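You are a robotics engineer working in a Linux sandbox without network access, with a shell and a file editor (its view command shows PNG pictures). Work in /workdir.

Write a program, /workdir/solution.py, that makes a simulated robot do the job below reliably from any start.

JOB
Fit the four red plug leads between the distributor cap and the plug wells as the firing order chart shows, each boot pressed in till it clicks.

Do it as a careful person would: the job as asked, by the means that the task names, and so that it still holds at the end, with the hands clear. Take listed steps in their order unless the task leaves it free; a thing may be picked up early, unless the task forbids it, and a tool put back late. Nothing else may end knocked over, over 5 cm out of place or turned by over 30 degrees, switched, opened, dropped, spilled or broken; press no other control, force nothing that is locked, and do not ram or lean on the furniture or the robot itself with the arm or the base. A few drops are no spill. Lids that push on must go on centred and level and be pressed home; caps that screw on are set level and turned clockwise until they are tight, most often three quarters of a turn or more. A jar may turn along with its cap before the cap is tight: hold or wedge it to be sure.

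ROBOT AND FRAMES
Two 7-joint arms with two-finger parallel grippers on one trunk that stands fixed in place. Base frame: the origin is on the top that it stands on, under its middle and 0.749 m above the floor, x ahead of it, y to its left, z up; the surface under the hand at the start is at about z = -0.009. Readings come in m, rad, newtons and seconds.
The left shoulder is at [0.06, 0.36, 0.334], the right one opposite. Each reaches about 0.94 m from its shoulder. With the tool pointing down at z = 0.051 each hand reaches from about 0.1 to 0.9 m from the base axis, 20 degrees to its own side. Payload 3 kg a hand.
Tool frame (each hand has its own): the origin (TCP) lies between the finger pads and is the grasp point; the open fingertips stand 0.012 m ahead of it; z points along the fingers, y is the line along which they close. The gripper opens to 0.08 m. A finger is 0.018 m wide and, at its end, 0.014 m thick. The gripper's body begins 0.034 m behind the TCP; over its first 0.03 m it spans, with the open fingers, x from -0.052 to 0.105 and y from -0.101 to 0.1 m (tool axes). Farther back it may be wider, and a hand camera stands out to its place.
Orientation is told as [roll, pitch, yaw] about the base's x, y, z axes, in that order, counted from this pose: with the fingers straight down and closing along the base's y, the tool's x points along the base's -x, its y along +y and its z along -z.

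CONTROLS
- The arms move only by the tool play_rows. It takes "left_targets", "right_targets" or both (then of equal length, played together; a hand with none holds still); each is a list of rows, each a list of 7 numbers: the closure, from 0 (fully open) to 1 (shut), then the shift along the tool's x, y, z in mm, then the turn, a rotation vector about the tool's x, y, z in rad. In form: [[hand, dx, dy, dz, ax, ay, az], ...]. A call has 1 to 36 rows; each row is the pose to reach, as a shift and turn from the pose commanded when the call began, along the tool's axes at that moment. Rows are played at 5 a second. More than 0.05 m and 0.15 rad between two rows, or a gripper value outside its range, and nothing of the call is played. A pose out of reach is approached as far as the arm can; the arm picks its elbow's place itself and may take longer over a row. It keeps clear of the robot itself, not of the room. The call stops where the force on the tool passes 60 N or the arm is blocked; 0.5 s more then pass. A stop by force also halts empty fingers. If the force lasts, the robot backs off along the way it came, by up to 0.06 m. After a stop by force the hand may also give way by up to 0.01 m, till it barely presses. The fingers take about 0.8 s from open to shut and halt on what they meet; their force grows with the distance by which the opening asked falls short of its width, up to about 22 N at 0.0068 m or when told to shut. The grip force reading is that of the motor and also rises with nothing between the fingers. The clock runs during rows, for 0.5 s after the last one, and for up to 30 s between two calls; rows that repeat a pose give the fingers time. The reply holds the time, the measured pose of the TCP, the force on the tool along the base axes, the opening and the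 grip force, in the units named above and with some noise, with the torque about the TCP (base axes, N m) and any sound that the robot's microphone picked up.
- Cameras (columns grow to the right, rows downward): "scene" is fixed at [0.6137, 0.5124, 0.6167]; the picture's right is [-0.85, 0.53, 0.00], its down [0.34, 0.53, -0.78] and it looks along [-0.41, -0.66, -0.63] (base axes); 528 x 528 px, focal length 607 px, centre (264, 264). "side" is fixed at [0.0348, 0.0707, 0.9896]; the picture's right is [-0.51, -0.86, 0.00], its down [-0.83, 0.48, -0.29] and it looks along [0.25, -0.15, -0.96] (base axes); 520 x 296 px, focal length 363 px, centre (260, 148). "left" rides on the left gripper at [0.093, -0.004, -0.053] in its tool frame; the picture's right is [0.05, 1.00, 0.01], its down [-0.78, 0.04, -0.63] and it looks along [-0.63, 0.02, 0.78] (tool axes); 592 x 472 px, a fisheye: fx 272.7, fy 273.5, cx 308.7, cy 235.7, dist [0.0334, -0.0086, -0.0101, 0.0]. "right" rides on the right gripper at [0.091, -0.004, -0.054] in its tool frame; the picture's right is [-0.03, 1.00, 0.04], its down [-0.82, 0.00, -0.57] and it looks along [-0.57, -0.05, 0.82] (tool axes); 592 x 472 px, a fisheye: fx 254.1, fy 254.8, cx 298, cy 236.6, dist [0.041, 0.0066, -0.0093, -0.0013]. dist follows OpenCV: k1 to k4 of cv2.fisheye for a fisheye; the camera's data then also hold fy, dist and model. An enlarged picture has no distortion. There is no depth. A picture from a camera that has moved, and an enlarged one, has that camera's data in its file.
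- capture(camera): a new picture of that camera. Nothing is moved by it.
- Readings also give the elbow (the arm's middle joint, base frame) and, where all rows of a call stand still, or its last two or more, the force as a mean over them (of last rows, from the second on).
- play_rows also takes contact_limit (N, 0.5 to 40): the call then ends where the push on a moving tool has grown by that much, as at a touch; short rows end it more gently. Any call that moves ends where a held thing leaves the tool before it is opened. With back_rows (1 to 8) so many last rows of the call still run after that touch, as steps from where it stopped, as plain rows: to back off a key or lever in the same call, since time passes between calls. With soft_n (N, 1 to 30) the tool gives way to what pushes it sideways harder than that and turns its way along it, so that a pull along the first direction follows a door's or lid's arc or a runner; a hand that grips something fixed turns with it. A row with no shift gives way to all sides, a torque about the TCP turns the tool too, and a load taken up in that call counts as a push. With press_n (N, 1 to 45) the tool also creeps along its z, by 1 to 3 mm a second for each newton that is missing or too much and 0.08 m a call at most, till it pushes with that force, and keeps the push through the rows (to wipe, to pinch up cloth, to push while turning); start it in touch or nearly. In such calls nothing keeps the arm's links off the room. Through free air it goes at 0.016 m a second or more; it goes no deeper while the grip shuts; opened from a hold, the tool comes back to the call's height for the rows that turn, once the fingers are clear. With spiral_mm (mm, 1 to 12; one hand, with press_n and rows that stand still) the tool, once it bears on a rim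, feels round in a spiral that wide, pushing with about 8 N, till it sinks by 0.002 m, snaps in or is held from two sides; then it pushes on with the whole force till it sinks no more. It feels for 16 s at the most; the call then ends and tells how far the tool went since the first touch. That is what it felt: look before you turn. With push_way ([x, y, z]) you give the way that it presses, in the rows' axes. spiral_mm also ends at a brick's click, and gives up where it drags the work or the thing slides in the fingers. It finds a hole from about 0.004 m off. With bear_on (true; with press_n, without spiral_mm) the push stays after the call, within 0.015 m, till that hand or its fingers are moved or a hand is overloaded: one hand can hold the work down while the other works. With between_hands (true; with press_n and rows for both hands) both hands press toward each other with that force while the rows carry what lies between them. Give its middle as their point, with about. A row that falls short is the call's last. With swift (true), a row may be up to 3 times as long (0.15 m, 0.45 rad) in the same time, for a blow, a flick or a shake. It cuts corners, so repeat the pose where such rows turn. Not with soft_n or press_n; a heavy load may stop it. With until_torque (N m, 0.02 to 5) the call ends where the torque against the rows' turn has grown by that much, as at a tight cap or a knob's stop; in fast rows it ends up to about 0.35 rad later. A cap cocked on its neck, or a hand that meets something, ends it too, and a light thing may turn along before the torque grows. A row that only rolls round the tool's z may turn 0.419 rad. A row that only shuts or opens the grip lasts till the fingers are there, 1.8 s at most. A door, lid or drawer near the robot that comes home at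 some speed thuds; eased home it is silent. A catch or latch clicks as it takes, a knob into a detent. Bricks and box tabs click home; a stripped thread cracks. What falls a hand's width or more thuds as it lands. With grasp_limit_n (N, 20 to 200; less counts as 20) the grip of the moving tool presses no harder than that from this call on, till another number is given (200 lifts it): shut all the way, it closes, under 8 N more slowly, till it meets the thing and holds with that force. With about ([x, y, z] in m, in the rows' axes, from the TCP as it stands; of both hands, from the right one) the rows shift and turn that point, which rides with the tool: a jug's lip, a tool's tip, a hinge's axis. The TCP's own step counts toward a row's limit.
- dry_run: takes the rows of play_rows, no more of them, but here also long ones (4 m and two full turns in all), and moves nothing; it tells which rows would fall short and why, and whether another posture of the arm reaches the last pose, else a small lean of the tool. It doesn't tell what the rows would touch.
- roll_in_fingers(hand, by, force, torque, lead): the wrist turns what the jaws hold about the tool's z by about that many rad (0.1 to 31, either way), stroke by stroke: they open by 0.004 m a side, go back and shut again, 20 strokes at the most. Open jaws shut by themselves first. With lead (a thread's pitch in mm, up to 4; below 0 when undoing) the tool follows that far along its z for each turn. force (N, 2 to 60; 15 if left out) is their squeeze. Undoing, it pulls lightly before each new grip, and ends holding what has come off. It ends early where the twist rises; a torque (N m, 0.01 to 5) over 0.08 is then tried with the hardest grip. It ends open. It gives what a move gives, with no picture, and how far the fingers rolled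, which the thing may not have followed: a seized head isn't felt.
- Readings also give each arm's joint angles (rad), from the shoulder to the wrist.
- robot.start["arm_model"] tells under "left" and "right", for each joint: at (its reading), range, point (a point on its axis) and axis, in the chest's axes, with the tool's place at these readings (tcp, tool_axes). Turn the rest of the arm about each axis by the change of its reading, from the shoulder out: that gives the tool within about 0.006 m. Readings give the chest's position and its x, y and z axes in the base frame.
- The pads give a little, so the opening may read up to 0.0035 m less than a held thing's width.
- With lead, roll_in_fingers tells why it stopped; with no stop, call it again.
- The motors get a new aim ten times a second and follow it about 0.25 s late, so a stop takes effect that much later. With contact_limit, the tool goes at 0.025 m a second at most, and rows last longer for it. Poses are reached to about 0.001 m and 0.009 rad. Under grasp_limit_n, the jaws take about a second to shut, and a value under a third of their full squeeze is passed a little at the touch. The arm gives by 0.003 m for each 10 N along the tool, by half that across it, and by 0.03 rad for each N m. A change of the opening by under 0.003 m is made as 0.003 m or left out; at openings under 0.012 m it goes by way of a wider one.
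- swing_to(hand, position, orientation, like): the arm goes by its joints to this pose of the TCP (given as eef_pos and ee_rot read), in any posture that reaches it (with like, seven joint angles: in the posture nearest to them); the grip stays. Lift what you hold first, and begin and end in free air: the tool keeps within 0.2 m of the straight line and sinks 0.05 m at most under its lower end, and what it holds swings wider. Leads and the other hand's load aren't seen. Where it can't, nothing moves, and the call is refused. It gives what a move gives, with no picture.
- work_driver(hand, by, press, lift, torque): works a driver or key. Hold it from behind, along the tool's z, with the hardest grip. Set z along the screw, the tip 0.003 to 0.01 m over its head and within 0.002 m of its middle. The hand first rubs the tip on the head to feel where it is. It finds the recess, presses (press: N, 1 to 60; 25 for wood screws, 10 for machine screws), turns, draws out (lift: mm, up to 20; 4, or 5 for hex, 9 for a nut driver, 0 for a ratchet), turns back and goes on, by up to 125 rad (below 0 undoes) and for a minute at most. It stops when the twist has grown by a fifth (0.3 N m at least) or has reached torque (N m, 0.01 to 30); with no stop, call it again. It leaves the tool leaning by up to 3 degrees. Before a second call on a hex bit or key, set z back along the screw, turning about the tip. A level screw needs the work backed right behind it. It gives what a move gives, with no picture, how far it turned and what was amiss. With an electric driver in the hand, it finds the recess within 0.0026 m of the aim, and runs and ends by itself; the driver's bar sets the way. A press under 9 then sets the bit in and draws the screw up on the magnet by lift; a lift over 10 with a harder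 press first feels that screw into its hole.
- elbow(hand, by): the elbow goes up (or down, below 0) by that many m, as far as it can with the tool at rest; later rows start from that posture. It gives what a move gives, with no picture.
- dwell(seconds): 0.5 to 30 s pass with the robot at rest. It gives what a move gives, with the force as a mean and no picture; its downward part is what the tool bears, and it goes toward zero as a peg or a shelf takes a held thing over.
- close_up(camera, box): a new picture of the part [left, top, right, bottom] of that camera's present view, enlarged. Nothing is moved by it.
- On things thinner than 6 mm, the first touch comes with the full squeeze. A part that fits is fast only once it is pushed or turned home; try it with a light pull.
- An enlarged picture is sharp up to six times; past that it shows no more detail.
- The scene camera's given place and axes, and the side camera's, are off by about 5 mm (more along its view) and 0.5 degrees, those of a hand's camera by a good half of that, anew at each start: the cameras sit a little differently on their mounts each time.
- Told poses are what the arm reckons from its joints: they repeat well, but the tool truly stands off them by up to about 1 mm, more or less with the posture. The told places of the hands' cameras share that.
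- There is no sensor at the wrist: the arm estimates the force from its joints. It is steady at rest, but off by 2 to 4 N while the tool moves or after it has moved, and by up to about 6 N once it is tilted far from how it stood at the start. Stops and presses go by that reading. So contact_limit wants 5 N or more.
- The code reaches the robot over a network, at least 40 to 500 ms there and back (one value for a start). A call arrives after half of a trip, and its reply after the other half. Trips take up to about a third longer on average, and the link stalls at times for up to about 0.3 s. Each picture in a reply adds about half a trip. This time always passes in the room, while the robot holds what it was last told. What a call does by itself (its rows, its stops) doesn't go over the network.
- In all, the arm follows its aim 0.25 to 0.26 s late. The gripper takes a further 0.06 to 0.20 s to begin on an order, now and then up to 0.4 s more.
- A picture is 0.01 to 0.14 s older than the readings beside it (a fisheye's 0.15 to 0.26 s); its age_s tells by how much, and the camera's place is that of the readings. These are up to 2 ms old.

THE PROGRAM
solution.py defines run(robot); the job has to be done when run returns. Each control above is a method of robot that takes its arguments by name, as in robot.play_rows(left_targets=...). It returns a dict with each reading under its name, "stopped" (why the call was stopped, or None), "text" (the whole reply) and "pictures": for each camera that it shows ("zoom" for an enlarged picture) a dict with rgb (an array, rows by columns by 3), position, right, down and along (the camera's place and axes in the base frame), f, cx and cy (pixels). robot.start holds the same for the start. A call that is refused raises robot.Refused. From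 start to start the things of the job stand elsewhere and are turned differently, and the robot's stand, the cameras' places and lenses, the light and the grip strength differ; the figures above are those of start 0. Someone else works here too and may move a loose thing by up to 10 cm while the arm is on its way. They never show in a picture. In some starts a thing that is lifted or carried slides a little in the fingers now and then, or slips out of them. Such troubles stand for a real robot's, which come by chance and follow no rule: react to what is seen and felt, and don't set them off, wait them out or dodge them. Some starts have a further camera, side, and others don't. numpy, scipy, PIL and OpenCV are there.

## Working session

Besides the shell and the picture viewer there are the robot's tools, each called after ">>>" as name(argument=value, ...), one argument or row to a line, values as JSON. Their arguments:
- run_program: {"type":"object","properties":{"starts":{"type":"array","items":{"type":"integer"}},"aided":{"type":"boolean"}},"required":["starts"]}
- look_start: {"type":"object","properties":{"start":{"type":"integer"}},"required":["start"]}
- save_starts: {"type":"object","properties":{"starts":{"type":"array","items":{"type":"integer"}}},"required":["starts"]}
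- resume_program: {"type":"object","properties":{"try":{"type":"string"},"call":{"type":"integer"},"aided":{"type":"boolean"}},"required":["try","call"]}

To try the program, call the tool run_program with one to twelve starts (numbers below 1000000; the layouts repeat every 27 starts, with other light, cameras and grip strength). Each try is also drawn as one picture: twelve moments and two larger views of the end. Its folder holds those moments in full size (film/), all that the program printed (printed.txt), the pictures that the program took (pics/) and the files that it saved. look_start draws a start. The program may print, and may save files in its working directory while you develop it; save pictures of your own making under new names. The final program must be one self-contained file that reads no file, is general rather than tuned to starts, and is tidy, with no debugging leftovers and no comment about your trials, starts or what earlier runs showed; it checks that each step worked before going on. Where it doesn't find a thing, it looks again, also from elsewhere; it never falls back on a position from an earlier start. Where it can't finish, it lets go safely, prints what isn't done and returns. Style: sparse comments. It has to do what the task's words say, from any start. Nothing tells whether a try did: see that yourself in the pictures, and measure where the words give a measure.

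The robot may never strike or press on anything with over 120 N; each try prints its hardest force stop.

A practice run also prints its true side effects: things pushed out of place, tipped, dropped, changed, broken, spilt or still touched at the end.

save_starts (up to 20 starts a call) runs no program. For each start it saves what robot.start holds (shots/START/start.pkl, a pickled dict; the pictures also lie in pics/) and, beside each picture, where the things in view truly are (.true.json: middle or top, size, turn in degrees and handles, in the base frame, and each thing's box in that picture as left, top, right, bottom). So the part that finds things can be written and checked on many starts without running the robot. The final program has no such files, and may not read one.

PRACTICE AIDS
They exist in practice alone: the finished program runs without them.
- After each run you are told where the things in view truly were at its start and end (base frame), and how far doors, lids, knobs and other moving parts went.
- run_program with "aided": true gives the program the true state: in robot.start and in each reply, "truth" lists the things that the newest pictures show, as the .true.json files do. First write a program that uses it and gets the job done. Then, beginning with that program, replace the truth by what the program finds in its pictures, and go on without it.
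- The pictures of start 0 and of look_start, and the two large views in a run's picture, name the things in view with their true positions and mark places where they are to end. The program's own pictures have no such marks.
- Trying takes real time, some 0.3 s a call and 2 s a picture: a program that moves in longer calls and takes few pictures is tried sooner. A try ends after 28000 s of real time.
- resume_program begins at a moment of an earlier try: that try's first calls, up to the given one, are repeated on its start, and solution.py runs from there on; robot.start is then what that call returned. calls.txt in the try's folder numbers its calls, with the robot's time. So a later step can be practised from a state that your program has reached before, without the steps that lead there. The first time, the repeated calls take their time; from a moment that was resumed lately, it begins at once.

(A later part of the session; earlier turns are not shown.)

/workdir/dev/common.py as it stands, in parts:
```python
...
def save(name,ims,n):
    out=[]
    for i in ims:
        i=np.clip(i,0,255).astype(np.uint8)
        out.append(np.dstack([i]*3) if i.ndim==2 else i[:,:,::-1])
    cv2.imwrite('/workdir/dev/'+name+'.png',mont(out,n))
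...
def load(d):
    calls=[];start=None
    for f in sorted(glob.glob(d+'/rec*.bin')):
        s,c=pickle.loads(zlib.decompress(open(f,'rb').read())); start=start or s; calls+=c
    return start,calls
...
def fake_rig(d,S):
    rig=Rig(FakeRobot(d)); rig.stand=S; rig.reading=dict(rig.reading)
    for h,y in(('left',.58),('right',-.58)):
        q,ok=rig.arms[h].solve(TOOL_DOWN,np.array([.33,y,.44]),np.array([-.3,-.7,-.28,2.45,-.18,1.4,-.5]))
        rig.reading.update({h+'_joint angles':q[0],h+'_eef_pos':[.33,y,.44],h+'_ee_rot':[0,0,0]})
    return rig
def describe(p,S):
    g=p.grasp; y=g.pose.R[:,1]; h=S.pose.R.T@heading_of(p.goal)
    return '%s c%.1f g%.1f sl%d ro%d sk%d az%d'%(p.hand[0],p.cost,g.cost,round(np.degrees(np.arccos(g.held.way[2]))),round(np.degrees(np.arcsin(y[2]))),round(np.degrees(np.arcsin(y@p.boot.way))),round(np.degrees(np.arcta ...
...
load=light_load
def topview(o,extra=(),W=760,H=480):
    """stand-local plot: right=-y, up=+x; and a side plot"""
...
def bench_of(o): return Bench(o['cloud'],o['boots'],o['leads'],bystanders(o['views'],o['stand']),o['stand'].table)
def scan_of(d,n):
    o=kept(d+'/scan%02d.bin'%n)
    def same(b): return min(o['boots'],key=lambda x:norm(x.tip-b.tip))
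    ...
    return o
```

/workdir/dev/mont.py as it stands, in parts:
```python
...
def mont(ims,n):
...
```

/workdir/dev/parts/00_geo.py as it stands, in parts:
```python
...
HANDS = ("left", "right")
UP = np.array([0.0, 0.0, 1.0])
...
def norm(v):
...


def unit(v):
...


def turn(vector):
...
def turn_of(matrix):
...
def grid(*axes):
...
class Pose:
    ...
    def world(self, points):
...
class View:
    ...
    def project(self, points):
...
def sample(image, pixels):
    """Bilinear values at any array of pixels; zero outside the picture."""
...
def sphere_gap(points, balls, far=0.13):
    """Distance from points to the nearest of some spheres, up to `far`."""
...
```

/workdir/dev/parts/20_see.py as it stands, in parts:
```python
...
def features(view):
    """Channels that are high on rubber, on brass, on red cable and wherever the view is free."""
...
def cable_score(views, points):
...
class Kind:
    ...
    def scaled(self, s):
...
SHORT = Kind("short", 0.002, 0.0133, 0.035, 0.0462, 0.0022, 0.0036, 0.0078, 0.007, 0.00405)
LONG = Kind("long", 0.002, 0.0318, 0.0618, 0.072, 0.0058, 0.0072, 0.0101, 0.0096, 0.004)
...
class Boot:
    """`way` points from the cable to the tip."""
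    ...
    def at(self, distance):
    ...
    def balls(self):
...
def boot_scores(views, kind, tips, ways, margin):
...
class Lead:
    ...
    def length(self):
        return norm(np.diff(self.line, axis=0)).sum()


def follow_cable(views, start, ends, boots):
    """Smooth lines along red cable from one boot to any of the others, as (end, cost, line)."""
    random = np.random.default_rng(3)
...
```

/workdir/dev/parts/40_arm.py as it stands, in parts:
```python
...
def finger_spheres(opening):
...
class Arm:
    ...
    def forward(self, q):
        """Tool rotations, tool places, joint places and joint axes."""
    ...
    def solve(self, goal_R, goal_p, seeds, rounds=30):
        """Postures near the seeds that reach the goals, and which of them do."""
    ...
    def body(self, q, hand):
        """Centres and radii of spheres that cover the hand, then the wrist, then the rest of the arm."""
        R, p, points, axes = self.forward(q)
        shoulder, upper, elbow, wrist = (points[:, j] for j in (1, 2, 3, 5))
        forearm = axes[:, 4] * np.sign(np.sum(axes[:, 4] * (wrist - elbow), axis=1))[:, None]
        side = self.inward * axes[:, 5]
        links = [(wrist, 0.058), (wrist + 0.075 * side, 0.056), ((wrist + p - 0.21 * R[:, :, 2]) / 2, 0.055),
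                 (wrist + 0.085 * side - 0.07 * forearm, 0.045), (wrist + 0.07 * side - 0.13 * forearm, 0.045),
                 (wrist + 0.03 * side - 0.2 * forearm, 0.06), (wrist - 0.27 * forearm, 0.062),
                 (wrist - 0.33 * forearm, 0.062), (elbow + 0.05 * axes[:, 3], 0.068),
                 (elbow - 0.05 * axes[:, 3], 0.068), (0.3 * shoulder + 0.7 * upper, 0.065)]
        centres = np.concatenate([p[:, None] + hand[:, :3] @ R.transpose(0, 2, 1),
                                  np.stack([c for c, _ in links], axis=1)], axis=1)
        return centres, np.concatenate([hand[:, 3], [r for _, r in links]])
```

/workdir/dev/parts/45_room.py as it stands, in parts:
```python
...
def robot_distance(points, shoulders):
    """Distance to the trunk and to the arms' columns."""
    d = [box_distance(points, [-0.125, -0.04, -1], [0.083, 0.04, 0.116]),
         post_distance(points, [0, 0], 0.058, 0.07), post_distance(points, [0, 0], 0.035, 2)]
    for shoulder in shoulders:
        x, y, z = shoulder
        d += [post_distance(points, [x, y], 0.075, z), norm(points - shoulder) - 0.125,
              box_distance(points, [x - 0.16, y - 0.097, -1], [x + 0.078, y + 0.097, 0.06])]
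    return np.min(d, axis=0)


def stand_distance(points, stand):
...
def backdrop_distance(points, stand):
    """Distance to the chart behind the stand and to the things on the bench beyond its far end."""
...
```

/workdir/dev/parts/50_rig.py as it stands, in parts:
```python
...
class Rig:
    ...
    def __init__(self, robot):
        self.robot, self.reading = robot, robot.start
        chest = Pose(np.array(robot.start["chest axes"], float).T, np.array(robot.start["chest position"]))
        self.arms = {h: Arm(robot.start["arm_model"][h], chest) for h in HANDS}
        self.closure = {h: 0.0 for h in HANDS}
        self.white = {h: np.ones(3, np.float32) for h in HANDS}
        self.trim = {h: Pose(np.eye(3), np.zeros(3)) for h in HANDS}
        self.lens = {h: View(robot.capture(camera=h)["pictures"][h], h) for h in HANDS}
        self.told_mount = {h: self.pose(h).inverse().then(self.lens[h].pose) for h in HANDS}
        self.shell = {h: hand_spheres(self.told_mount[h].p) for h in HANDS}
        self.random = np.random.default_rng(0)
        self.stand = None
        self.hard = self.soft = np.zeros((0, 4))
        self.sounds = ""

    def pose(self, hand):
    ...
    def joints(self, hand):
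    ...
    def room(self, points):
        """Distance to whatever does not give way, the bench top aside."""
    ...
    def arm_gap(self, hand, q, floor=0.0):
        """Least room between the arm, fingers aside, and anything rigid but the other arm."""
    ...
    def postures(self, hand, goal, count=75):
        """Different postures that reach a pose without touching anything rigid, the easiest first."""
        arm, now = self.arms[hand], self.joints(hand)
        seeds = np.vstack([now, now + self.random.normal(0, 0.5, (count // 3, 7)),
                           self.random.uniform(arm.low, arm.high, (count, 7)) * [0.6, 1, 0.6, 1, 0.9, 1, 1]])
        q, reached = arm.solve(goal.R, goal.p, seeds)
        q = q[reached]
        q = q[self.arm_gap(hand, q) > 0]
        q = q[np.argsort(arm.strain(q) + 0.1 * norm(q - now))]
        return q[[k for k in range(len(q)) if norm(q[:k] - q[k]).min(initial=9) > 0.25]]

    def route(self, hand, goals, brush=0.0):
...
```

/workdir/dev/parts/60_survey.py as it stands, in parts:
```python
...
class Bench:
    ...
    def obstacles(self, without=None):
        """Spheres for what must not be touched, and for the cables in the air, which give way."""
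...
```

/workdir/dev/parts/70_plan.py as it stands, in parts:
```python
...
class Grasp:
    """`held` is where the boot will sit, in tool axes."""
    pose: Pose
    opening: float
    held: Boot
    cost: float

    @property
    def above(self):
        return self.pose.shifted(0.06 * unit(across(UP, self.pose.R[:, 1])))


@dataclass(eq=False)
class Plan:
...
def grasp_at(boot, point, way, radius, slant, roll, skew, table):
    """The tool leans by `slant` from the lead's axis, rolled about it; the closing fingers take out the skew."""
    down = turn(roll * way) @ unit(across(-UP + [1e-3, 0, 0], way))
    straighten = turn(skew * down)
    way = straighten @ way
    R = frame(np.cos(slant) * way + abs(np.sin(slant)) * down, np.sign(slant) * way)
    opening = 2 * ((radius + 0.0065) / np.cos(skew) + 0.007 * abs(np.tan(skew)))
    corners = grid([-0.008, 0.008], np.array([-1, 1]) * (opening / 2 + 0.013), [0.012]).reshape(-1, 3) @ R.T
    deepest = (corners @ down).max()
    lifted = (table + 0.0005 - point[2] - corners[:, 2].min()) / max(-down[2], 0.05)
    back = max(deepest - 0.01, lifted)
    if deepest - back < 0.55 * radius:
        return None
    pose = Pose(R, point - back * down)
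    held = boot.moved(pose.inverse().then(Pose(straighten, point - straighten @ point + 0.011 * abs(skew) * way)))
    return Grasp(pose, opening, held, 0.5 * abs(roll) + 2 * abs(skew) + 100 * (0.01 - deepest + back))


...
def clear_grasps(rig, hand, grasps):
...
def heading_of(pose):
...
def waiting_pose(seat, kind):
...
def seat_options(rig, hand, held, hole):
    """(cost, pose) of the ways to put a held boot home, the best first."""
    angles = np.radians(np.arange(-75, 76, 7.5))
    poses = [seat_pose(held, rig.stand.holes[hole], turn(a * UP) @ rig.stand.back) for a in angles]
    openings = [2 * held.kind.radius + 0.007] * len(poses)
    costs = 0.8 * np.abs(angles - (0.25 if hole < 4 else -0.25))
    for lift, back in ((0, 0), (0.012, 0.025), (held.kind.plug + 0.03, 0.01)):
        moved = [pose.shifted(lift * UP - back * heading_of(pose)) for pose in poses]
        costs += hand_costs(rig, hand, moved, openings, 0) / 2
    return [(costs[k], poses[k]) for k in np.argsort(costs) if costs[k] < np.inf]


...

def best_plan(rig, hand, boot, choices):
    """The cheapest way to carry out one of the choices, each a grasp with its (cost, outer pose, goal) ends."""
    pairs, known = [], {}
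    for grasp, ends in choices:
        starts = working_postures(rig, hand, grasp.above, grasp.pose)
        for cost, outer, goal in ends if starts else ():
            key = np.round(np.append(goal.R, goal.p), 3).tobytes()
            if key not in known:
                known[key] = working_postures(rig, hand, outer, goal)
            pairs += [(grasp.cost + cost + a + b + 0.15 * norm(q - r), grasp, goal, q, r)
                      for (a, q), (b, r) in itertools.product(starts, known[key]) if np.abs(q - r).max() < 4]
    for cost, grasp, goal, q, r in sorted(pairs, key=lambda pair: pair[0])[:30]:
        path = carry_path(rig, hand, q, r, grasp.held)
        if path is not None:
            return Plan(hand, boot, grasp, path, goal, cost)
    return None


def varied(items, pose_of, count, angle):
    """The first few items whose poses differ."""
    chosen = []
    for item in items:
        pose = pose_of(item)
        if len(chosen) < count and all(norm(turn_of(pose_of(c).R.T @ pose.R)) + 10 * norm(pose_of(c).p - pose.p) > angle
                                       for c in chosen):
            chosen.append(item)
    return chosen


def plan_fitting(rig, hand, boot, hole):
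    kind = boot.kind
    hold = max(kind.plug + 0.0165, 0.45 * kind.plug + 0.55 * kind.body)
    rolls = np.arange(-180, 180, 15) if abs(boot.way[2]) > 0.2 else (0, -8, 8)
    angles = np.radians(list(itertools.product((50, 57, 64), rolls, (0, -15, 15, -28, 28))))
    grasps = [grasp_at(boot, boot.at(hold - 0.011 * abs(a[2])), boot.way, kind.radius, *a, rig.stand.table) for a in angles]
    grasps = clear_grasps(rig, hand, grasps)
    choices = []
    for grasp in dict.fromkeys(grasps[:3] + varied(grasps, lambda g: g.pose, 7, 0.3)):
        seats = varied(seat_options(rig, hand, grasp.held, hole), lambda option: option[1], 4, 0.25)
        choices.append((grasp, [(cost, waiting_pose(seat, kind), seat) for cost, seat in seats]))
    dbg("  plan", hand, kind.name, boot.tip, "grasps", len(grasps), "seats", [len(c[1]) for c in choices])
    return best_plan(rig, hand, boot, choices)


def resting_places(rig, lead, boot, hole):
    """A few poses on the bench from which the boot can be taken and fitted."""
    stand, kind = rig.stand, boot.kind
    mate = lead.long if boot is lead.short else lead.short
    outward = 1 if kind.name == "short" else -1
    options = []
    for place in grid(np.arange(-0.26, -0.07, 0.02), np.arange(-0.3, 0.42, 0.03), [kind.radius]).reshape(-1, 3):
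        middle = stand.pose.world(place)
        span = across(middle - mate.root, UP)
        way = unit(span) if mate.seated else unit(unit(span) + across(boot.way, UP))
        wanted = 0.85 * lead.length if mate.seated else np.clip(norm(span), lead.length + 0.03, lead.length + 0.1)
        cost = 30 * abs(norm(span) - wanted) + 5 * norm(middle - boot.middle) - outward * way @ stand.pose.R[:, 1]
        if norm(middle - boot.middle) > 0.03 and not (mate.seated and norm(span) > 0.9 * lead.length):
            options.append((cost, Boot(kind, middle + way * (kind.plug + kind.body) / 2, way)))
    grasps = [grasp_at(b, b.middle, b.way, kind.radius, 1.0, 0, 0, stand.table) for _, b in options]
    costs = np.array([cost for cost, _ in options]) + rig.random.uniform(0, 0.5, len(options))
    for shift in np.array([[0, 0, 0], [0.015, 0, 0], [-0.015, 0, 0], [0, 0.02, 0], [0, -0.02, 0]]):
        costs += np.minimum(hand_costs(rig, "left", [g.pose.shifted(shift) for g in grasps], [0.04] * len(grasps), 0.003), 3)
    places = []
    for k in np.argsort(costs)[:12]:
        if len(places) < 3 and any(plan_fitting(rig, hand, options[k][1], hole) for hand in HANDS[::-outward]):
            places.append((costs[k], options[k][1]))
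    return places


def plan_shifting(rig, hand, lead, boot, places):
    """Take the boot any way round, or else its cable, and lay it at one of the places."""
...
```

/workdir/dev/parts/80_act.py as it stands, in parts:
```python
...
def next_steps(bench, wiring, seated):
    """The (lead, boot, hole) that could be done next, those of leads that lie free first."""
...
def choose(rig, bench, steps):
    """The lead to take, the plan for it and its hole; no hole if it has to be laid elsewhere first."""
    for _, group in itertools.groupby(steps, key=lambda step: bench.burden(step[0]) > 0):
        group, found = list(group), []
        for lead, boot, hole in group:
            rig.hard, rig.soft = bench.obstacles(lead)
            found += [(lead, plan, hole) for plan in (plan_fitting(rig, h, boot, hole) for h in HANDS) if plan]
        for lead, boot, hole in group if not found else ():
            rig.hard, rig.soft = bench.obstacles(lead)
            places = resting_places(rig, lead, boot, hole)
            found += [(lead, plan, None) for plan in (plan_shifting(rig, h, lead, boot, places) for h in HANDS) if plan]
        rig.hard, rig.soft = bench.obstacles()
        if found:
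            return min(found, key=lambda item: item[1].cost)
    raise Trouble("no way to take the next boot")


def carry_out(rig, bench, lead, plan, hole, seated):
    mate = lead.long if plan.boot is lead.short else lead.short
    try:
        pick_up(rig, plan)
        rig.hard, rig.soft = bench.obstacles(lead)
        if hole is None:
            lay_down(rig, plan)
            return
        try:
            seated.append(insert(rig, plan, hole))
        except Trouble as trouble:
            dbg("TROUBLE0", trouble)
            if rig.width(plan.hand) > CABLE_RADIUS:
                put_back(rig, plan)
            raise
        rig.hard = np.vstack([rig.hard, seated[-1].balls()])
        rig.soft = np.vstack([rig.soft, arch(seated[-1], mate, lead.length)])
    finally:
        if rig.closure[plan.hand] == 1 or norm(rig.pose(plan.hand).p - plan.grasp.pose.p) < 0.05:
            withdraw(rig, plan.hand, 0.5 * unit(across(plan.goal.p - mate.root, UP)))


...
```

View /workdir/dev/v.png

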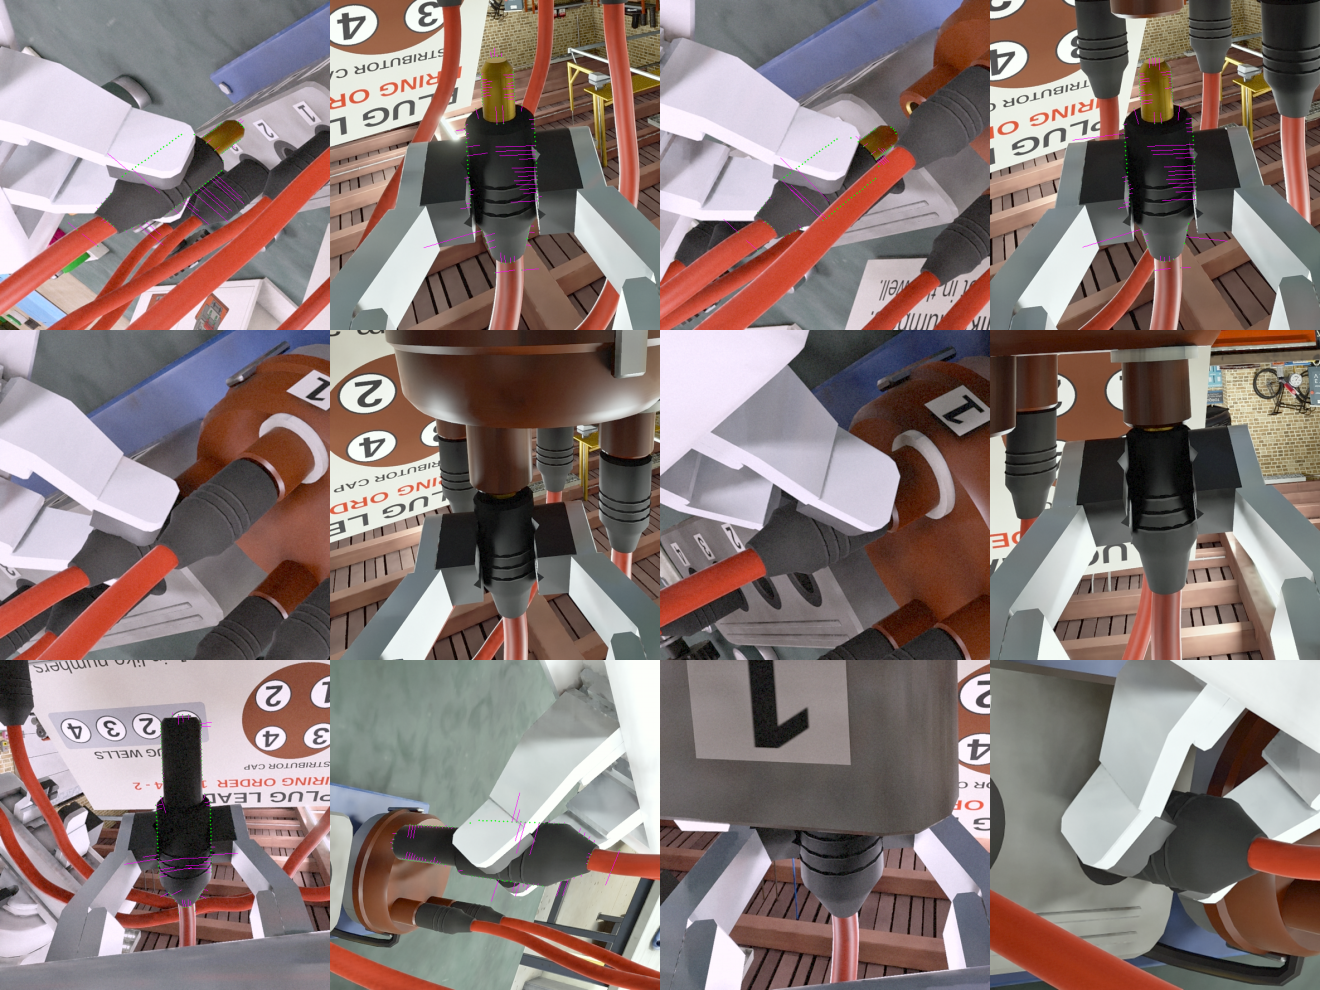

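```bash
cd /workdir && grep -h -o "heard: [a-z, ]*" runs/011*/dbg.txt | sed 's/ stop.*//' | sort | uniq -c; grep heard runs/011_start0/dbg.txt | cut -c1-60; python3 - <<'E'
p='dev/parts/45_room.py'; s=open(p).read()
s=s.replace("norm(points - shoulder) - 0.125","norm(points - shoulder) - 0.148")
open(p,'w').write(s)
p='dev/parts/40_arm.py'; s=open(p).read()
s=s.replace("shoulder, upper, elbow, wrist = (points[:, j] for j in (1, 2, 3, 5))","upper, elbow, wrist = (points[:, j] for j in (2, 3, 5))").replace("(0.3 * shoulder + 0.7 * upper, 0.065)","(upper, 0.065)")
open(p,'w').write(s)
p='dev/parts/70_plan.py'; s=open(p).read()
s=s.replace(" + 0.011 * abs(skew) * way)))",")))")
s=s.replace("""    hold = max(kind.plug + 0.0165, 0.45 * kind.plug + 0.55 * kind.body)
""","""    point = boot.at(kind.plug + (0.0168 if kind.name == "short" else 0.0205))
""")
s=s.replace("""    grasps = [grasp_at(boot, boot.at(hold - 0.011 * abs(a[2])), boot.way, kind.radius, *a, rig.stand.table) for a in angles]
    grasps = clear_grasps(rig, hand, grasps)""","""    grasps = clear_grasps(rig, hand, [grasp_at(boot, point, boot.way, kind.radius, *a, rig.stand.table) for a in angles])""")
open(p,'w').write(s)
E
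cat > dev/c13.py <<'E'
exec(open('/workdir/dev/common.py').read())
np.set_printoptions(precision=2)
for d,ns in (('0',(1,2,3,4)),('9',(3,7,13)),('21',(4,13)),('3',(7,13))):
  for n in ns:
    o=scan_of('runs/011_start'+d,n); S=o['stand']; out=[]
    for h in range(8):
        k=(LONG if h<4 else SHORT).scaled(S.scale); b=Boot(k,S.holes[h]-k.plug*UP,-UP)
        a=boot_scores(o['views'],k,b.tip[None],b.way[None],.0015)[0]
        c=cable_score(o['views'],b.root+grid([-.003,0,.003],[-.003,0,.003],[.008,.014])).max(axis=(0,1)).mean()
        dk=np.median([-sample(features(v),v.project(b.at(np.array([k.body,k.body-.01]))))[:,0] for v in o['views']])
        out.append('%s%.2f/%.2f/%d'%('*' if h in [x.hole for x in o['seated']] else ' ',a,c,dk))
    print(d,n,*out)
E
python3 dev/c13.py; python3 - <<'E'
import pickle
s=pickle.load(open('/workdir/shots/0/start.pkl','rb')); print(s['arm_model']['left']['point'])
E
```

```text
     21 heard: snap
     21 heard: snap 
      2 heard: thud
#69 play_rows left 134.9 [0.4379, -0.0096, 0.0832] F [5.0, 2
PRESS2 heard: snap [-0.3 -0.4 -2.1]
0 1  0.24/0.00/153  0.30/0.13/159  0.25/0.00/137  0.31/0.00/115  -0.01/0.03/100 *0.43/0.80/25  -0.16/0.25/170  -0.15/0.01/119
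0 2  0.31/0.00/96  0.33/0.00/172  0.33/0.00/184  0.31/0.00/109  -0.03/0.02/135 *0.42/0.69/26  -0.06/0.01/109  -0.09/0.03/131
0 3  0.30/0.00/127  0.31/0.00/162  0.31/0.00/168  0.31/0.00/104  -0.01/0.01/109 *0.34/0.60/21  -0.05/0.00/79  -0.09/0.02/122
0 4  0.32/0.00/83  0.33/0.00/163  0.33/0.00/178  0.32/0.00/119  -0.02/0.01/121 *0.32/0.63/23  -0.06/0.01/113  -0.09/0.02/129
9 3  0.22/0.14/154  0.24/0.13/143 *0.36/0.61/34  0.28/0.04/93  -0.06/0.06/140 *0.37/0.80/33  -0.06/0.04/87  -0.07/0.09/155
9 7  0.28/0.13/119  0.25/0.09/126 *0.40/0.68/35 *0.32/0.64/40  0.02/0.05/114 *0.39/0.76/30 *0.29/0.75/32  -0.02/0.00/153
9 13 *0.50/0.80/33  0.23/0.00/127 *0.38/0.66/35 *0.39/0.68/35 *0.35/0.68/26 *0.36/0.66/30 *0.09/0.71/35  -0.07/0.00/112
21 4  0.24/0.00/159  0.29/0.00/142 *0.48/0.73/25  0.30/0.00/123  -0.11/0.00/107 *0.38/0.80/21 *0.36/0.66/23  -0.09/0.13/115
21 13 *0.56/0.79/25  0.23/0.11/133 *0.52/0.73/25 *0.52/0.70/30 *0.31/0.72/31 *0.43/0.78/25 *0.34/0.69/28  -0.11/0.18/150
3 7  0.26/0.00/166  0.27/0.00/154 *0.46/0.65/25 *0.46/0.56/40  -0.05/0.13/128 *0.43/0.78/30 *0.38/0.78/35  -0.06/0.11/145
3 13 *0.48/0.77/29  0.17/0.09/167 *0.28/0.54/40 *0.33/0.55/78 *0.30/0.77/33 *0.35/0.76/26 *0.31/0.69/25 *0.10/0.74/73
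[[0.06, 0.36, 0.0], [0.06, 0.36, 0.0], [0.0883, 0.3437, 0.3143], [0.155, 0.296, 0.3059], [0.4644, 0.0737, 0.2102], [0.4644, 0.0737, 0.2102], [0.5357, 0.0222, 0.1032]]
```

```bash
cd /workdir && cat > dev/c14.py <<'E'
exec(open('/workdir/dev/common.py').read())
np.set_printoptions(precision=3)
ims=[]
for a in sys.argv[1:]:
    d,n=a.split(':'); d='runs/'+d; o=scan_of(d,int(n)); rig=fake_rig(d,o['stand']); B=bench_of(o); rig.hard,rig.soft=B.obstacles()
    W=[(3,5,2),(4,6,3),(1,4,0),(2,7,1)]; t=time.time(); print('=====',a)
    ex=B.things
    try:
        lead,plan,hole=choose(rig,B,next_steps(B,W,o['seated'])); print(hole,describe(plan,rig.stand))
        sh=np.vstack([finger_spheres(plan.grasp.opening),rig.shell[plan.hand]]); ex=np.vstack([ex,np.column_stack([plan.grasp.pose.world(sh[:,:3]),sh[:,3]])])
    except Trouble as e: print(e)
    print('%.1fs'%(time.time()-t)); ims.append(cv2.resize(topview(o,ex),None,fx=.8,fy=.8,interpolation=cv2.INTER_AREA))
save('v',ims,2)
E
python3 dev/c14.py 011_start0:1 011_start3:10 011_start3:13 011_start9:7 | cut -c1-150
```

```text
===== 011_start0:1
  plan left long [ 0.256 -0.287 -0.005] grasps 9 seats [3, 4, 4, 4]
  plan right long [ 0.256 -0.287 -0.005] grasps 8 seats [4, 4, 4, 4]
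2 l c9.7 g2.7 sl50 ro-17 sk-28 az-37
1.3s
===== 011_start3:10
  plan left short [0.263 0.154 0.004] grasps 0 seats []
  plan right short [0.263 0.154 0.004] grasps 0 seats []
  plan right short [0.157 0.192 0.005] grasps 15 seats [4, 4, 3, 3, 3, 4, 4]
  plan right short [0.177 0.197 0.005] grasps 15 seats [4, 4, 3, 3, 3, 4, 4]
  plan right short [0.169 0.226 0.005] grasps 15 seats [3, 4, 4, 4, 4, 3, 3]
  shift left 640 [3, 3, 3, 3, 3, 3, 3, 3]
  shift right 640 [3, 3, 3, 3, 3, 3, 3, 3]
no way to take the next boot
5.5s
===== 011_start3:13
  plan left long [ 0.339 -0.239  0.001] grasps 88 seats [2, 2, 2, 2, 2, 2, 2, 2, 2]
  plan right long [ 0.339 -0.239  0.001] grasps 88 seats [2, 2, 2, 2, 2, 2, 2, 2, 2]
  plan left long [ 0.261 -0.29   0.008] grasps 37 seats [2, 2, 2, 3, 3, 2, 2, 2, 2]
  plan right long [ 0.261 -0.29   0.008] grasps 37 seats [2, 2, 2, 3, 3, 2, 2, 2, 2]
  plan left long [ 0.229 -0.265  0.008] grasps 37 seats [2, 2, 2, 3, 3, 2, 2, 2, 2]
  plan left long [ 0.239 -0.294  0.008] grasps 37 seats [2, 2, 2, 3, 3, 2, 2, 2, 2]
  shift left 3578 [3, 3, 3, 3, 3, 3, 3, 3]
  shift right 3578 [3, 3, 3, 3, 3, 3, 3, 3]
None l c1.7 g0.2 sl70 ro0 sk0 az-118
12.7s
===== 011_start9:7
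  plan left short [ 0.167  0.325 -0.001] grasps 0 seats []
  plan right short [ 0.167  0.325 -0.001] grasps 0 seats []
  plan left short [ 0.218  0.347 -0.   ] grasps 1 seats [4]
  plan right short [ 0.218  0.347 -0.   ] grasps 1 seats [4]
4 r c6.8 g2.2 sl50 ro-7 sk28 az30
0.5s
```

View /workdir/dev/v.png

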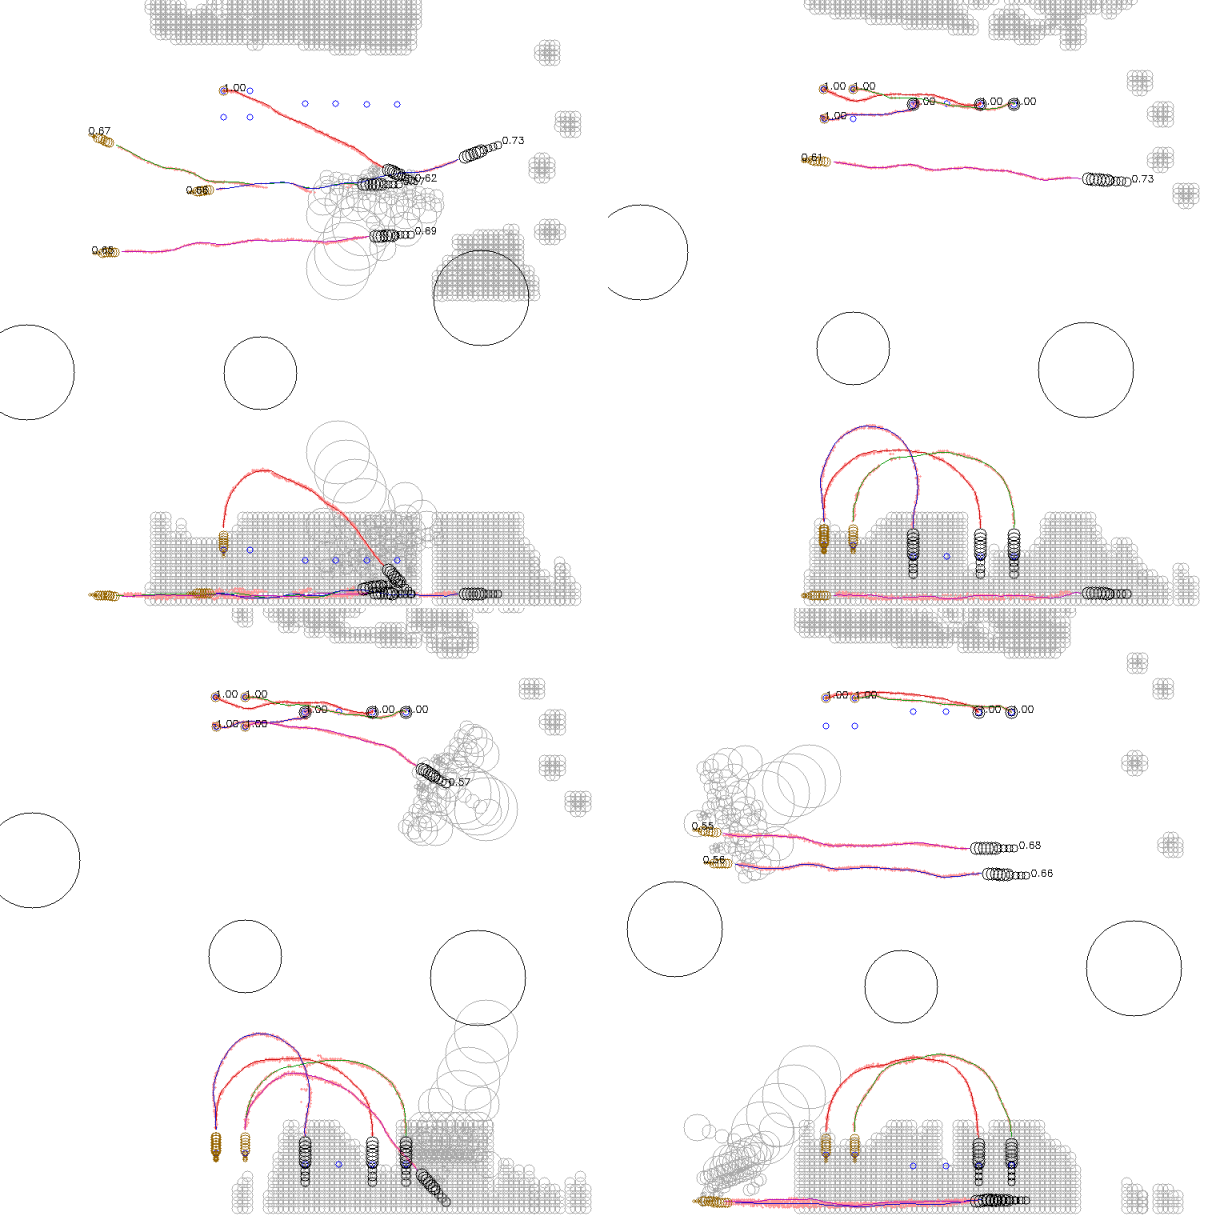

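```bash
cd /workdir && cat > dev/c15.py <<'E'
exec(open('/workdir/dev/common.py').read())
np.set_printoptions(precision=2)
def why(rig,h,pose):
    arm=rig.arms[h]; seeds=rig.random.uniform(arm.low,arm.high,(400,7)); q,ok=arm.solve(pose.R,pose.p,seeds); q=q[ok]
    if not len(q): return 'unreachable'
    g=rig.arm_gap(h,q); k=g.argmax(); c,r=arm.body(q[k],rig.shell[h]); c=c[0]; sh=[a.points[0] for a in rig.arms.values()]
    parts=dict(rob=robot_distance(c,sh)-r,st=stand_distance(c,rig.stand)-r,bd=backdrop_distance(c,rig.stand)-r,hard=sphere_gap(c,rig.hard)-r,tab=c[:,2]-rig.stand.table-r-.03*(r>.03))
    n=min(parts,key=lambda n:parts[n].min()); j=parts[n].argmin()
    return '%d reach, %d free, best %.0f mm (%s %d %s) %s'%(len(q),(g>0).sum(),g[k]*1000,n,j-len(r),c[j],q[k])
if __name__=='__main__':
  d='runs/011_start3'; o=scan_of(d,13); rig=fake_rig(d,o['stand']); B=bench_of(o); lead=[l for l in B.leads if not l.long.seated][0]; rig.hard,rig.soft=B.obstacles(lead)
  b=lead.long
  for sl in (50,64):
    g=grasp_at(b,b.at(b.kind.plug+.0205),b.way,b.kind.radius,np.radians(sl),0,0,rig.stand.table)
    for h in HANDS:
        for c,s in seat_options(rig,h,g.held,1):
            hd=rig.stand.pose.R.T@heading_of(s); print(sl,h,'%.1f az%.0f'%(c,np.degrees(np.arctan2(hd[1],hd[0]))),why(rig,h,s),'|',why(rig,h,waiting_pose(s,b.kind))[:50])
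  o=scan_of(d,10); B=bench_of(o); lead=[l for l in B.leads if not l.long.seated][0]; rig.hard,rig.soft=B.obstacles(lead)
  wp=working_postures
  def working_postures(rig,h,a,b):
    r=wp(rig,h,a,b); print(h,len(r),b.p,b.R[:,2],end='; '); return r
  cp=carry_path
  def carry_path(*a):
    r=cp(*a); print('C',r is not None,end=' '); return r
  _p=print; print=lambda *a,**k:None; pl=resting_places(rig,lead,lead.short,7); print=_p
  plan_shifting(rig,'left',lead,lead.short,pl)
E
python3 dev/c15.py
```

```text
50 left 0.2 az7 68 reach, 0 free, best -68 mm (rob -6 [ 0.01 -0.03  0.26]) [-0.74 -1.37  1.98  2.28  0.78  0.51  1.2 ] | 70 reach, 0 free, best -41 mm (rob -4 [0.02 0.06 0
50 left 0.2 az0 60 reach, 0 free, best -73 mm (rob -5 [-0.03  0.    0.32]) [ 2.38  1.29 -1.11  2.34  0.77  0.32  1.11] | 68 reach, 0 free, best -34 mm (rob -4 [0.02 0.07 0
50 left 0.3 az-7 101 reach, 0 free, best -52 mm (rob -4 [ 0.03 -0.04  0.43]) [-1.22 -1.04  2.37  1.87  2.62 -0.46 -1.08] | 63 reach, 0 free, best -31 mm (rob -4 [0.01 0.07 0
50 left 1.0 az-15 120 reach, 10 free, best 8 mm (hard -56 [0.37 0.   0.12]) [-0.39  1.58  1.35  2.46 -2.52  1.86  2.02] | 101 reach, 9 free, best 27 mm (bd -3 [0.39 0.41 0.
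50 right 0.2 az7 73 reach, 44 free, best 10 mm (hard -65 [ 0.41 -0.14  0.12]) [-2.71 -0.26 -2.8   2.57 -2.54  0.63 -3.47] | 90 reach, 34 free, best 57 mm (hard -3 [ 0.07 -0.2
50 right 0.2 az0 103 reach, 45 free, best 18 mm (hard -62 [ 0.39 -0.1   0.12]) [-2.8  -0.28 -2.69  2.58 -2.35  0.7  -3.55] | 91 reach, 25 free, best 54 mm (rob -7 [ 0.23 -0.21
50 right 0.3 az-7 117 reach, 38 free, best 13 mm (hard -56 [ 0.37 -0.    0.12]) [-2.8  -0.29 -2.65  2.57 -2.17  0.76 -3.58] | 133 reach, 20 free, best 25 mm (rob -8 [ 0.23 -0.2
50 right 1.0 az-15 136 reach, 26 free, best 8 mm (hard -56 [0.37 0.   0.12]) [-2.61 -0.29 -2.8   2.55 -1.99  0.78 -3.58] | 113 reach, 13 free, best 30 mm (rob -8 [ 0.23 -0.2
64 left 0.1 az7 45 reach, 4 free, best 11 mm (hard -65 [ 0.4  -0.14  0.11]) [ 0.61  0.63  0.57  2.18 -1.59  1.42 -3.59] | 53 reach, 0 free, best -69 mm (rob -6 [-0.03 -0.01
64 left 0.2 az0 45 reach, 16 free, best 15 mm (tab -21 [ 0.31 -0.07  0.03]) [-2.33 -0.53 -2.8   2.25 -1.64  1.23 -3.58] | 51 reach, 0 free, best -65 mm (rob -6 [-0.03  0.01
64 left 0.3 az-7 99 reach, 25 free, best 15 mm (tab -21 [ 0.3  -0.05  0.03]) [-1.69 -0.5   2.8   2.3  -1.62  0.9  -3.53] | 43 reach, 2 free, best 23 mm (bd -3 [0.38 0.36 0.2
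64 left 0.9 az15 55 reach, 12 free, best 0 mm (hard -65 [ 0.42 -0.14  0.11]) [-2.8  -0.86 -2.24  2.1  -1.66  1.73 -3.58] | 68 reach, 0 free, best -65 mm (rob -6 [-0.02 -0.03
64 left 0.9 az-15 132 reach, 12 free, best 9 mm (hard -56 [0.36 0.   0.11]) [-2.39 -0.47 -2.8   2.36 -1.93  1.11 -3.55] | 93 reach, 8 free, best 24 mm (bd -3 [0.39 0.39 0.2
64 right 0.1 az7 32 reach, 25 free, best 11 mm (hard -65 [ 0.4  -0.14  0.11]) [-2.64 -0.3  -2.8   2.67 -2.61  0.99 -3.34] | 72 reach, 44 free, best 51 mm (rob -12 [ 0.17 -0.1
64 right 0.2 az0 54 reach, 38 free, best 16 mm (tab -21 [ 0.31 -0.07  0.03]) [-2.59 -0.31 -2.8   2.65 -2.42  1.02 -3.37] | 90 reach, 39 free, best 33 mm (rob -8 [ 0.24 -0.22
64 right 0.3 az-7 84 reach, 21 free, best 15 mm (hard -56 [ 0.36 -0.    0.11]) [-2.54 -0.33 -2.8   2.62 -2.24  1.06 -3.4 ] | 119 reach, 41 free, best 37 mm (rob -7 [ 0.26 -0.2
64 right 0.9 az15 19 reach, 19 free, best 0 mm (hard -65 [ 0.42 -0.14  0.11]) [-1.14 -0.6   2.15  2.62 -2.8   0.75 -2.68] | 44 reach, 44 free, best 33 mm (rob -12 [ 0.19 -0.1
64 right 0.9 az-15 118 reach, 26 free, best 9 mm (hard -56 [0.36 0.   0.11]) [-2.8  -0.41 -2.52  2.59 -2.1   1.19 -3.48] | 151 reach, 43 free, best 42 mm (rob -7 [ 0.26 -0.2
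  shift left 640 [3, 3, 3, 3, 3, 3, 3, 3]
left 4 [0.28 0.09 0.01] [ 0.43  0.44 -0.79]; left 7 [0.19 0.16 0.02] [-0.16  0.58 -0.8 ]; left 7 [0.18 0.13 0.02] [-0.18  0.58 -0.8 ]; left 5 [0.19 0.13 0.02] [-0.16  0.58 -0.8 ]; left 2 [0.28 0.06 0.01] [ 0.24  0.25 -0.94]; left 7 [0.19 0.14 0.02] [-0.09  0.33 -0.94]; left 11 [0.2  0.11 0.02] [-0.09  0.33 -0.94]; left 9 [0.18 0.1  0.02] [-0.1   0.33 -0.94]; left 2 [ 0.3  -0.03  0.01] [ 0.26  0.18 -0.95]; left 8 [0.23 0.02 0.02] [-0.08  0.28 -0.96]; left 6 [0.21 0.01 0.02] [-0.08  0.28 -0.96]; left 9 [0.22 0.05 0.02] [-0.08  0.28 -0.96]; left 7 [ 0.3  -0.03  0.01] [ 0.26  0.18 -0.95]; left 3 [0.23 0.02 0.02] [-0.08  0.28 -0.96]; left 8 [0.21 0.01 0.02] [-0.08  0.28 -0.96]; left 3 [0.22 0.05 0.02] [-0.08  0.28 -0.96]; left 4 [ 0.33 -0.22  0.01] [-0.    0.04 -1.  ]; left 5 [ 0.27 -0.17  0.01] [-0.01  0.03 -1.  ]; left 7 [ 0.26 -0.17  0.01] [-0.01  0.04 -1.  ]; left 7 [ 0.26 -0.17  0.01] [-0.01  0.03 -1.  ]; left 4 [ 0.33 -0.22  0.01] [-0.    0.04 -1.  ]; left 4 [ 0.27 -0.17  0.01] [-0.01  0.03 -1.  ]; left 8 [ 0.26 -0.17  0.01] [-0.01  0.04 -1.  ]; left 6 [ 0.26 -0.17  0.01] [-0.01  0.03 -1.  ]; left 2 [ 0.33 -0.19  0.01] [ 0.    0.09 -1.  ]; left 6 [ 0.27 -0.14  0.01] [-0.02  0.08 -1.  ]; left 7 [ 0.26 -0.15  0.01] [-0.02  0.08 -1.  ]; left 5 [ 0.26 -0.11  0.01] [-0.02  0.08 -1.  ]; left 5 [ 0.33 -0.14  0.01] [ 0.21  0.28 -0.94]; left 4 [ 0.26 -0.1   0.01] [-0.09  0.34 -0.94]; left 5 [ 0.25 -0.1   0.01] [-0.1   0.33 -0.94]; left 4 [ 0.25 -0.07  0.01] [-0.09  0.34 -0.94]; C False C False C False C False C False C False C False C False C False C False C False C False C False C False C False C False C False C False C False C False C False C False C False C False C False C False C False C False C False C False 
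```

```bash
cd /workdir && python3 - <<'E'
p='dev/parts/45_room.py'; s=open(p).read()
s=s.replace("- 0.148","- 0.138")
open(p,'w').write(s)

p='dev/parts/20_see.py'; s=open(p).read()
s=s.replace('''        return norm(np.diff(self.line, axis=0)).sum()
''','''        return norm(np.diff(self.line, axis=0)).sum()

    def mate(self, boot):
        return self.long if boot.kind.name == "short" else self.short
''')
open(p,'w').write(s)

p='dev/parts/50_rig.py'; s=open(p).read()
s=s.replace("""        seeds = np.vstack([now, now + self.random.normal(0, 0.5, (count // 3, 7)),
""","""        proven = self.random.choice(self.proven[hand][-60:], count // 2)
        seeds = np.vstack([now, now + self.random.normal(0, 0.5, (count // 3, 7)), self.random.normal(proven, 0.15),
""")
s=s.replace("""        return q[[k for k in range(len(q)) if norm(q[:k] - q[k]).min(initial=9) > 0.25]]
""","""        q = q[[k for k in range(len(q)) if norm(q[:k] - q[k]).min(initial=9) > 0.25]]
        self.proven[hand] += list(q)
        return q
""")
s=s.replace("""        self.random = np.random""","""        self.proven = {h: [self.joints(h)] for h in HANDS}
        self.random = np.random""")
open(p,'w').write(s)
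E
grep -n "for k in range(len(q)) if" dev/parts/50_rig.py
```

```text
136:        q = q[[k for k in range(len(q)) if norm(q[:k] - q[k]).min(initial=9) > 0.25]]
```

```bash
cd /workdir && python3 - <<'E'
p='dev/parts/70_plan.py'; s=open(p).read()
s=s.replace('''    @property
    def above(self):''','''    @property
    def on_boot(self):
        return norm(self.held.middle) < 0.02

    @property
    def above(self):''')
s=s.replace("angles = np.radians(np.arange(-75, 76, 7.5))","angles = np.radians([-70, -57, -45, -36, -28, -22, -17, -12, -6, 0, 6, 12, 17, 22, 28, 36, 45, 57, 70])")
a=s.index("def carry_path("); b=s.index("def working_postures(")
s=s[:a]+'''def wraps_hand(R, p, held, mate):
    """Whether, along these poses, the cable from the held boot to its seated mate gets wound round the hand."""
    x, _, z = unit(np.einsum("nij,ni->nj", R, mate.root + 0.06 * UP - p)).T
    bearing = np.unwrap(np.arctan2(z, -np.sign(held.way[0]) * x))
    return np.max((-bearing - np.pi / 2) * np.hypot(x, z)) > 0.2


def carry_path(rig, hand, start, end, grasp, mate):
    """Postures that take a held lead from one posture to another on a gentle arc; None if there are none."""
    arm = rig.arms[hand]
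    a, b, share = arm.pose(start), arm.pose(end), np.linspace(0, 1, 7)[:, None]
    spin, bow = turn_of(a.R.T @ b.R), 4 * share * (1 - share)
    load = np.vstack([finger_spheres(0.02)] + [grasp.held.balls()] * int(grasp.on_boot))
    seeds = start + share * (end - start)
    for stray, turns in itertools.product((0, 1), (a.R @ turn(share * spin), arm.forward(seeds)[0])):
        detour = (0.02 + 0.4 * abs(b.p[2] - a.p[2])) * UP + stray * rig.random.normal([0.01, 0, 0.05], 0.025)
        q = arm.solve(turns, a.p + share * (b.p - a.p) + bow * detour, seeds, 6)[0]
        fine = np.vstack([np.linspace(u, v, 5) for u, v in zip(q, q[1:])])
        R, p, _, _ = arm.forward(fine)
        turning = norm(turn_of(R[:-1].transpose(0, 2, 1) @ R[1:])).sum()
        if turning > norm(spin) + 1.3 or norm(np.diff(p, axis=0)).sum() > norm(b.p - a.p) + 0.2:
            continue
        if mate.seated and wraps_hand(R, p, grasp.held, mate):
            continue
        carried = p[:, None] + load[:, :3] @ R.transpose(0, 2, 1)
        gap = (np.minimum(rig.room(carried), carried[..., 2] - rig.stand.table - 0.01) - load[:, 3]).min(axis=1)
        centres, radii = arm.body(fine, np.vstack([load, rig.shell[hand]]))
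        brush = (radii - sphere_gap(centres, rig.soft)).max(axis=1)
        if (gap.min() > min(0.01, gap[0] - 0.002, gap[-1] - 0.002) and rig.arm_gap(hand, fine).min() > 0
                and brush.max() < max(0, brush[0], brush[-1]) + 0.008):
            return q
    return None


'''+s[b:]
a=s.index("def best_plan("); b=s.index("def varied(")
s=s[:a]+'''def best_plan(rig, hand, boot, mate, choices):
    """The cheapest way to carry out one of the choices, each a grasp with its (cost, outer pose, goal) ends."""
    pairs, known = [], {}
    for grasp, ends in choices:
        starts = working_postures(rig, hand, grasp.above, grasp.pose)
        for cost, outer, goal in ends if starts else ():
            key = tuple(np.round(np.append(goal.R, goal.p), 2))
            if key not in known:
                known[key] = working_postures(rig, hand, outer, goal)
            found = [(grasp.cost + cost + a + b + 0.2 * norm(q - r), grasp, goal, q, r)
                     for (a, q), (b, r) in itertools.product(starts, known[key]) if np.abs(q - r).max() < 3.6]
            pairs += sorted(found, key=lambda pair: pair[0])[:3]
    for cost, grasp, goal, q, r in sorted(pairs, key=lambda pair: pair[0])[:120]:
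        path = carry_path(rig, hand, q, r, grasp, mate)
        if path is not None:
            return Plan(hand, boot, grasp, path, goal, cost)
    return None


'''+s[b:]
s=s.replace("def plan_fitting(rig, hand, boot, hole):","def plan_fitting(rig, hand, boot, mate, hole):")
s=s.replace("seats = varied(seat_options(rig, hand, grasp.held, hole), lambda option: option[1], 4, 0.25)","seats = seat_options(rig, hand, grasp.held, hole)")
s=s.replace("varied(grasps, lambda g: g.pose, 7, 0.3)","varied(grasps, lambda g: g.pose, 10, 0.2) + varied(grasps, lambda g: g.pose, 5, 0.7)")
s=s.replace("return best_plan(rig, hand, boot, choices)\n\n\ndef resting","return best_plan(rig, hand, boot, mate, choices)\n\n\ndef resting")
s=s.replace("return best_plan(rig, hand, boot, choices)","return best_plan(rig, hand, boot, lead.mate(boot), choices)")
s=s.replace("    mate = lead.long if boot is lead.short else lead.short\n","    mate = lead.mate(boot)\n")
s=s.replace("plan_fitting(rig, hand, options[k][1], hole)","plan_fitting(rig, hand, options[k][1], mate, hole)")
open(p,'w').write(s)
p='dev/parts/80_act.py'; s=open(p).read()
s=s.replace("plan_fitting(rig, h, boot, hole)","plan_fitting(rig, h, boot, lead.mate(boot), hole)")
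s=s.replace("    mate = lead.long if plan.boot is lead.short else lead.short\n","    mate = lead.mate(plan.boot)\n")
open(p,'w').write(s)
E
python3 dev/c14.py 011_start0:1 011_start3:10 011_start3:13 011_start9:7 011_start21:11 011_start3:1 | grep -v "^  " | cut -c1-150; sed -n 1,25p dev/b11.py
```

```text
===== 011_start0:1
2 l c4.9 g1.5 sl50 ro19 sk-28 az-17
2.7s
===== 011_start3:10
None l c6.4 g5.7 sl53 ro0 sk-56 az92
8.4s
===== 011_start3:13
1 r c5.3 g0.1 sl57 ro11 sk0 az-6
3.5s
===== 011_start9:7
4 r c6.3 g2.2 sl50 ro-7 sk28 az22
1.3s
===== 011_start21:11
0 l c7.7 g0.1 sl50 ro-13 sk0 az-17
2.4s
===== 011_start3:1
None r c10.7 g3.4 sl91 ro-16 sk-12 az-9
16.9s
exec(open('/workdir/dev/common.py').read())
dbg=lambda *a:0
AZ=np.arange(-90,91,15)
for st in map(int,sys.argv[1:]):
    d='runs/009_start%d/'%st
    D=kept(d+'data.bin'); S=Stand.around(D['stand'].holes); rig=fake_rig(d,S)
    if st==int(sys.argv[1]): print(rig.arms['left'].low,rig.arms['left'].high, rig.arms['left'].points[:,:],rig.arms['left'].at); print(AZ)
    print(st,S.pose.p,np.degrees(np.arctan2(*S.back[1::-1])).round())
    for hole,K in((5,SHORT),(2,LONG)):
      k=K.scaled(S.scale)
      for sl in (45,50,57,64):
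        row=[]
        for h in HANDS:
            w=np.array([np.sin(np.radians(sl)),0,np.cos(np.radians(sl))]); held=Boot(k,(k.plug+.0165)*w+.005*np.array([-w[2],0,w[0]]),w)
            arm=rig.arms[h]; r=''
            for az in AZ:
                seat=seat_pose(held,S.holes[hole],turn(np.radians(az)*UP)@S.back)
                for g in (seat,waiting_pose(seat,k)):
                    q,ok=arm.solve(g.R,g.p,rig.random.uniform(arm.low,arm.high,(150,7)),50); q=q[ok]
                    gap=rig.arm_gap(h,q)
                    r+='.' if not len(q) else 'x' if gap.max()<0 else str(min(9,int(arm.strain(q[gap>0]).min()*2)))
                r+=' '
            row.append(r)
        print(hole,sl,' | '.join(row))
```

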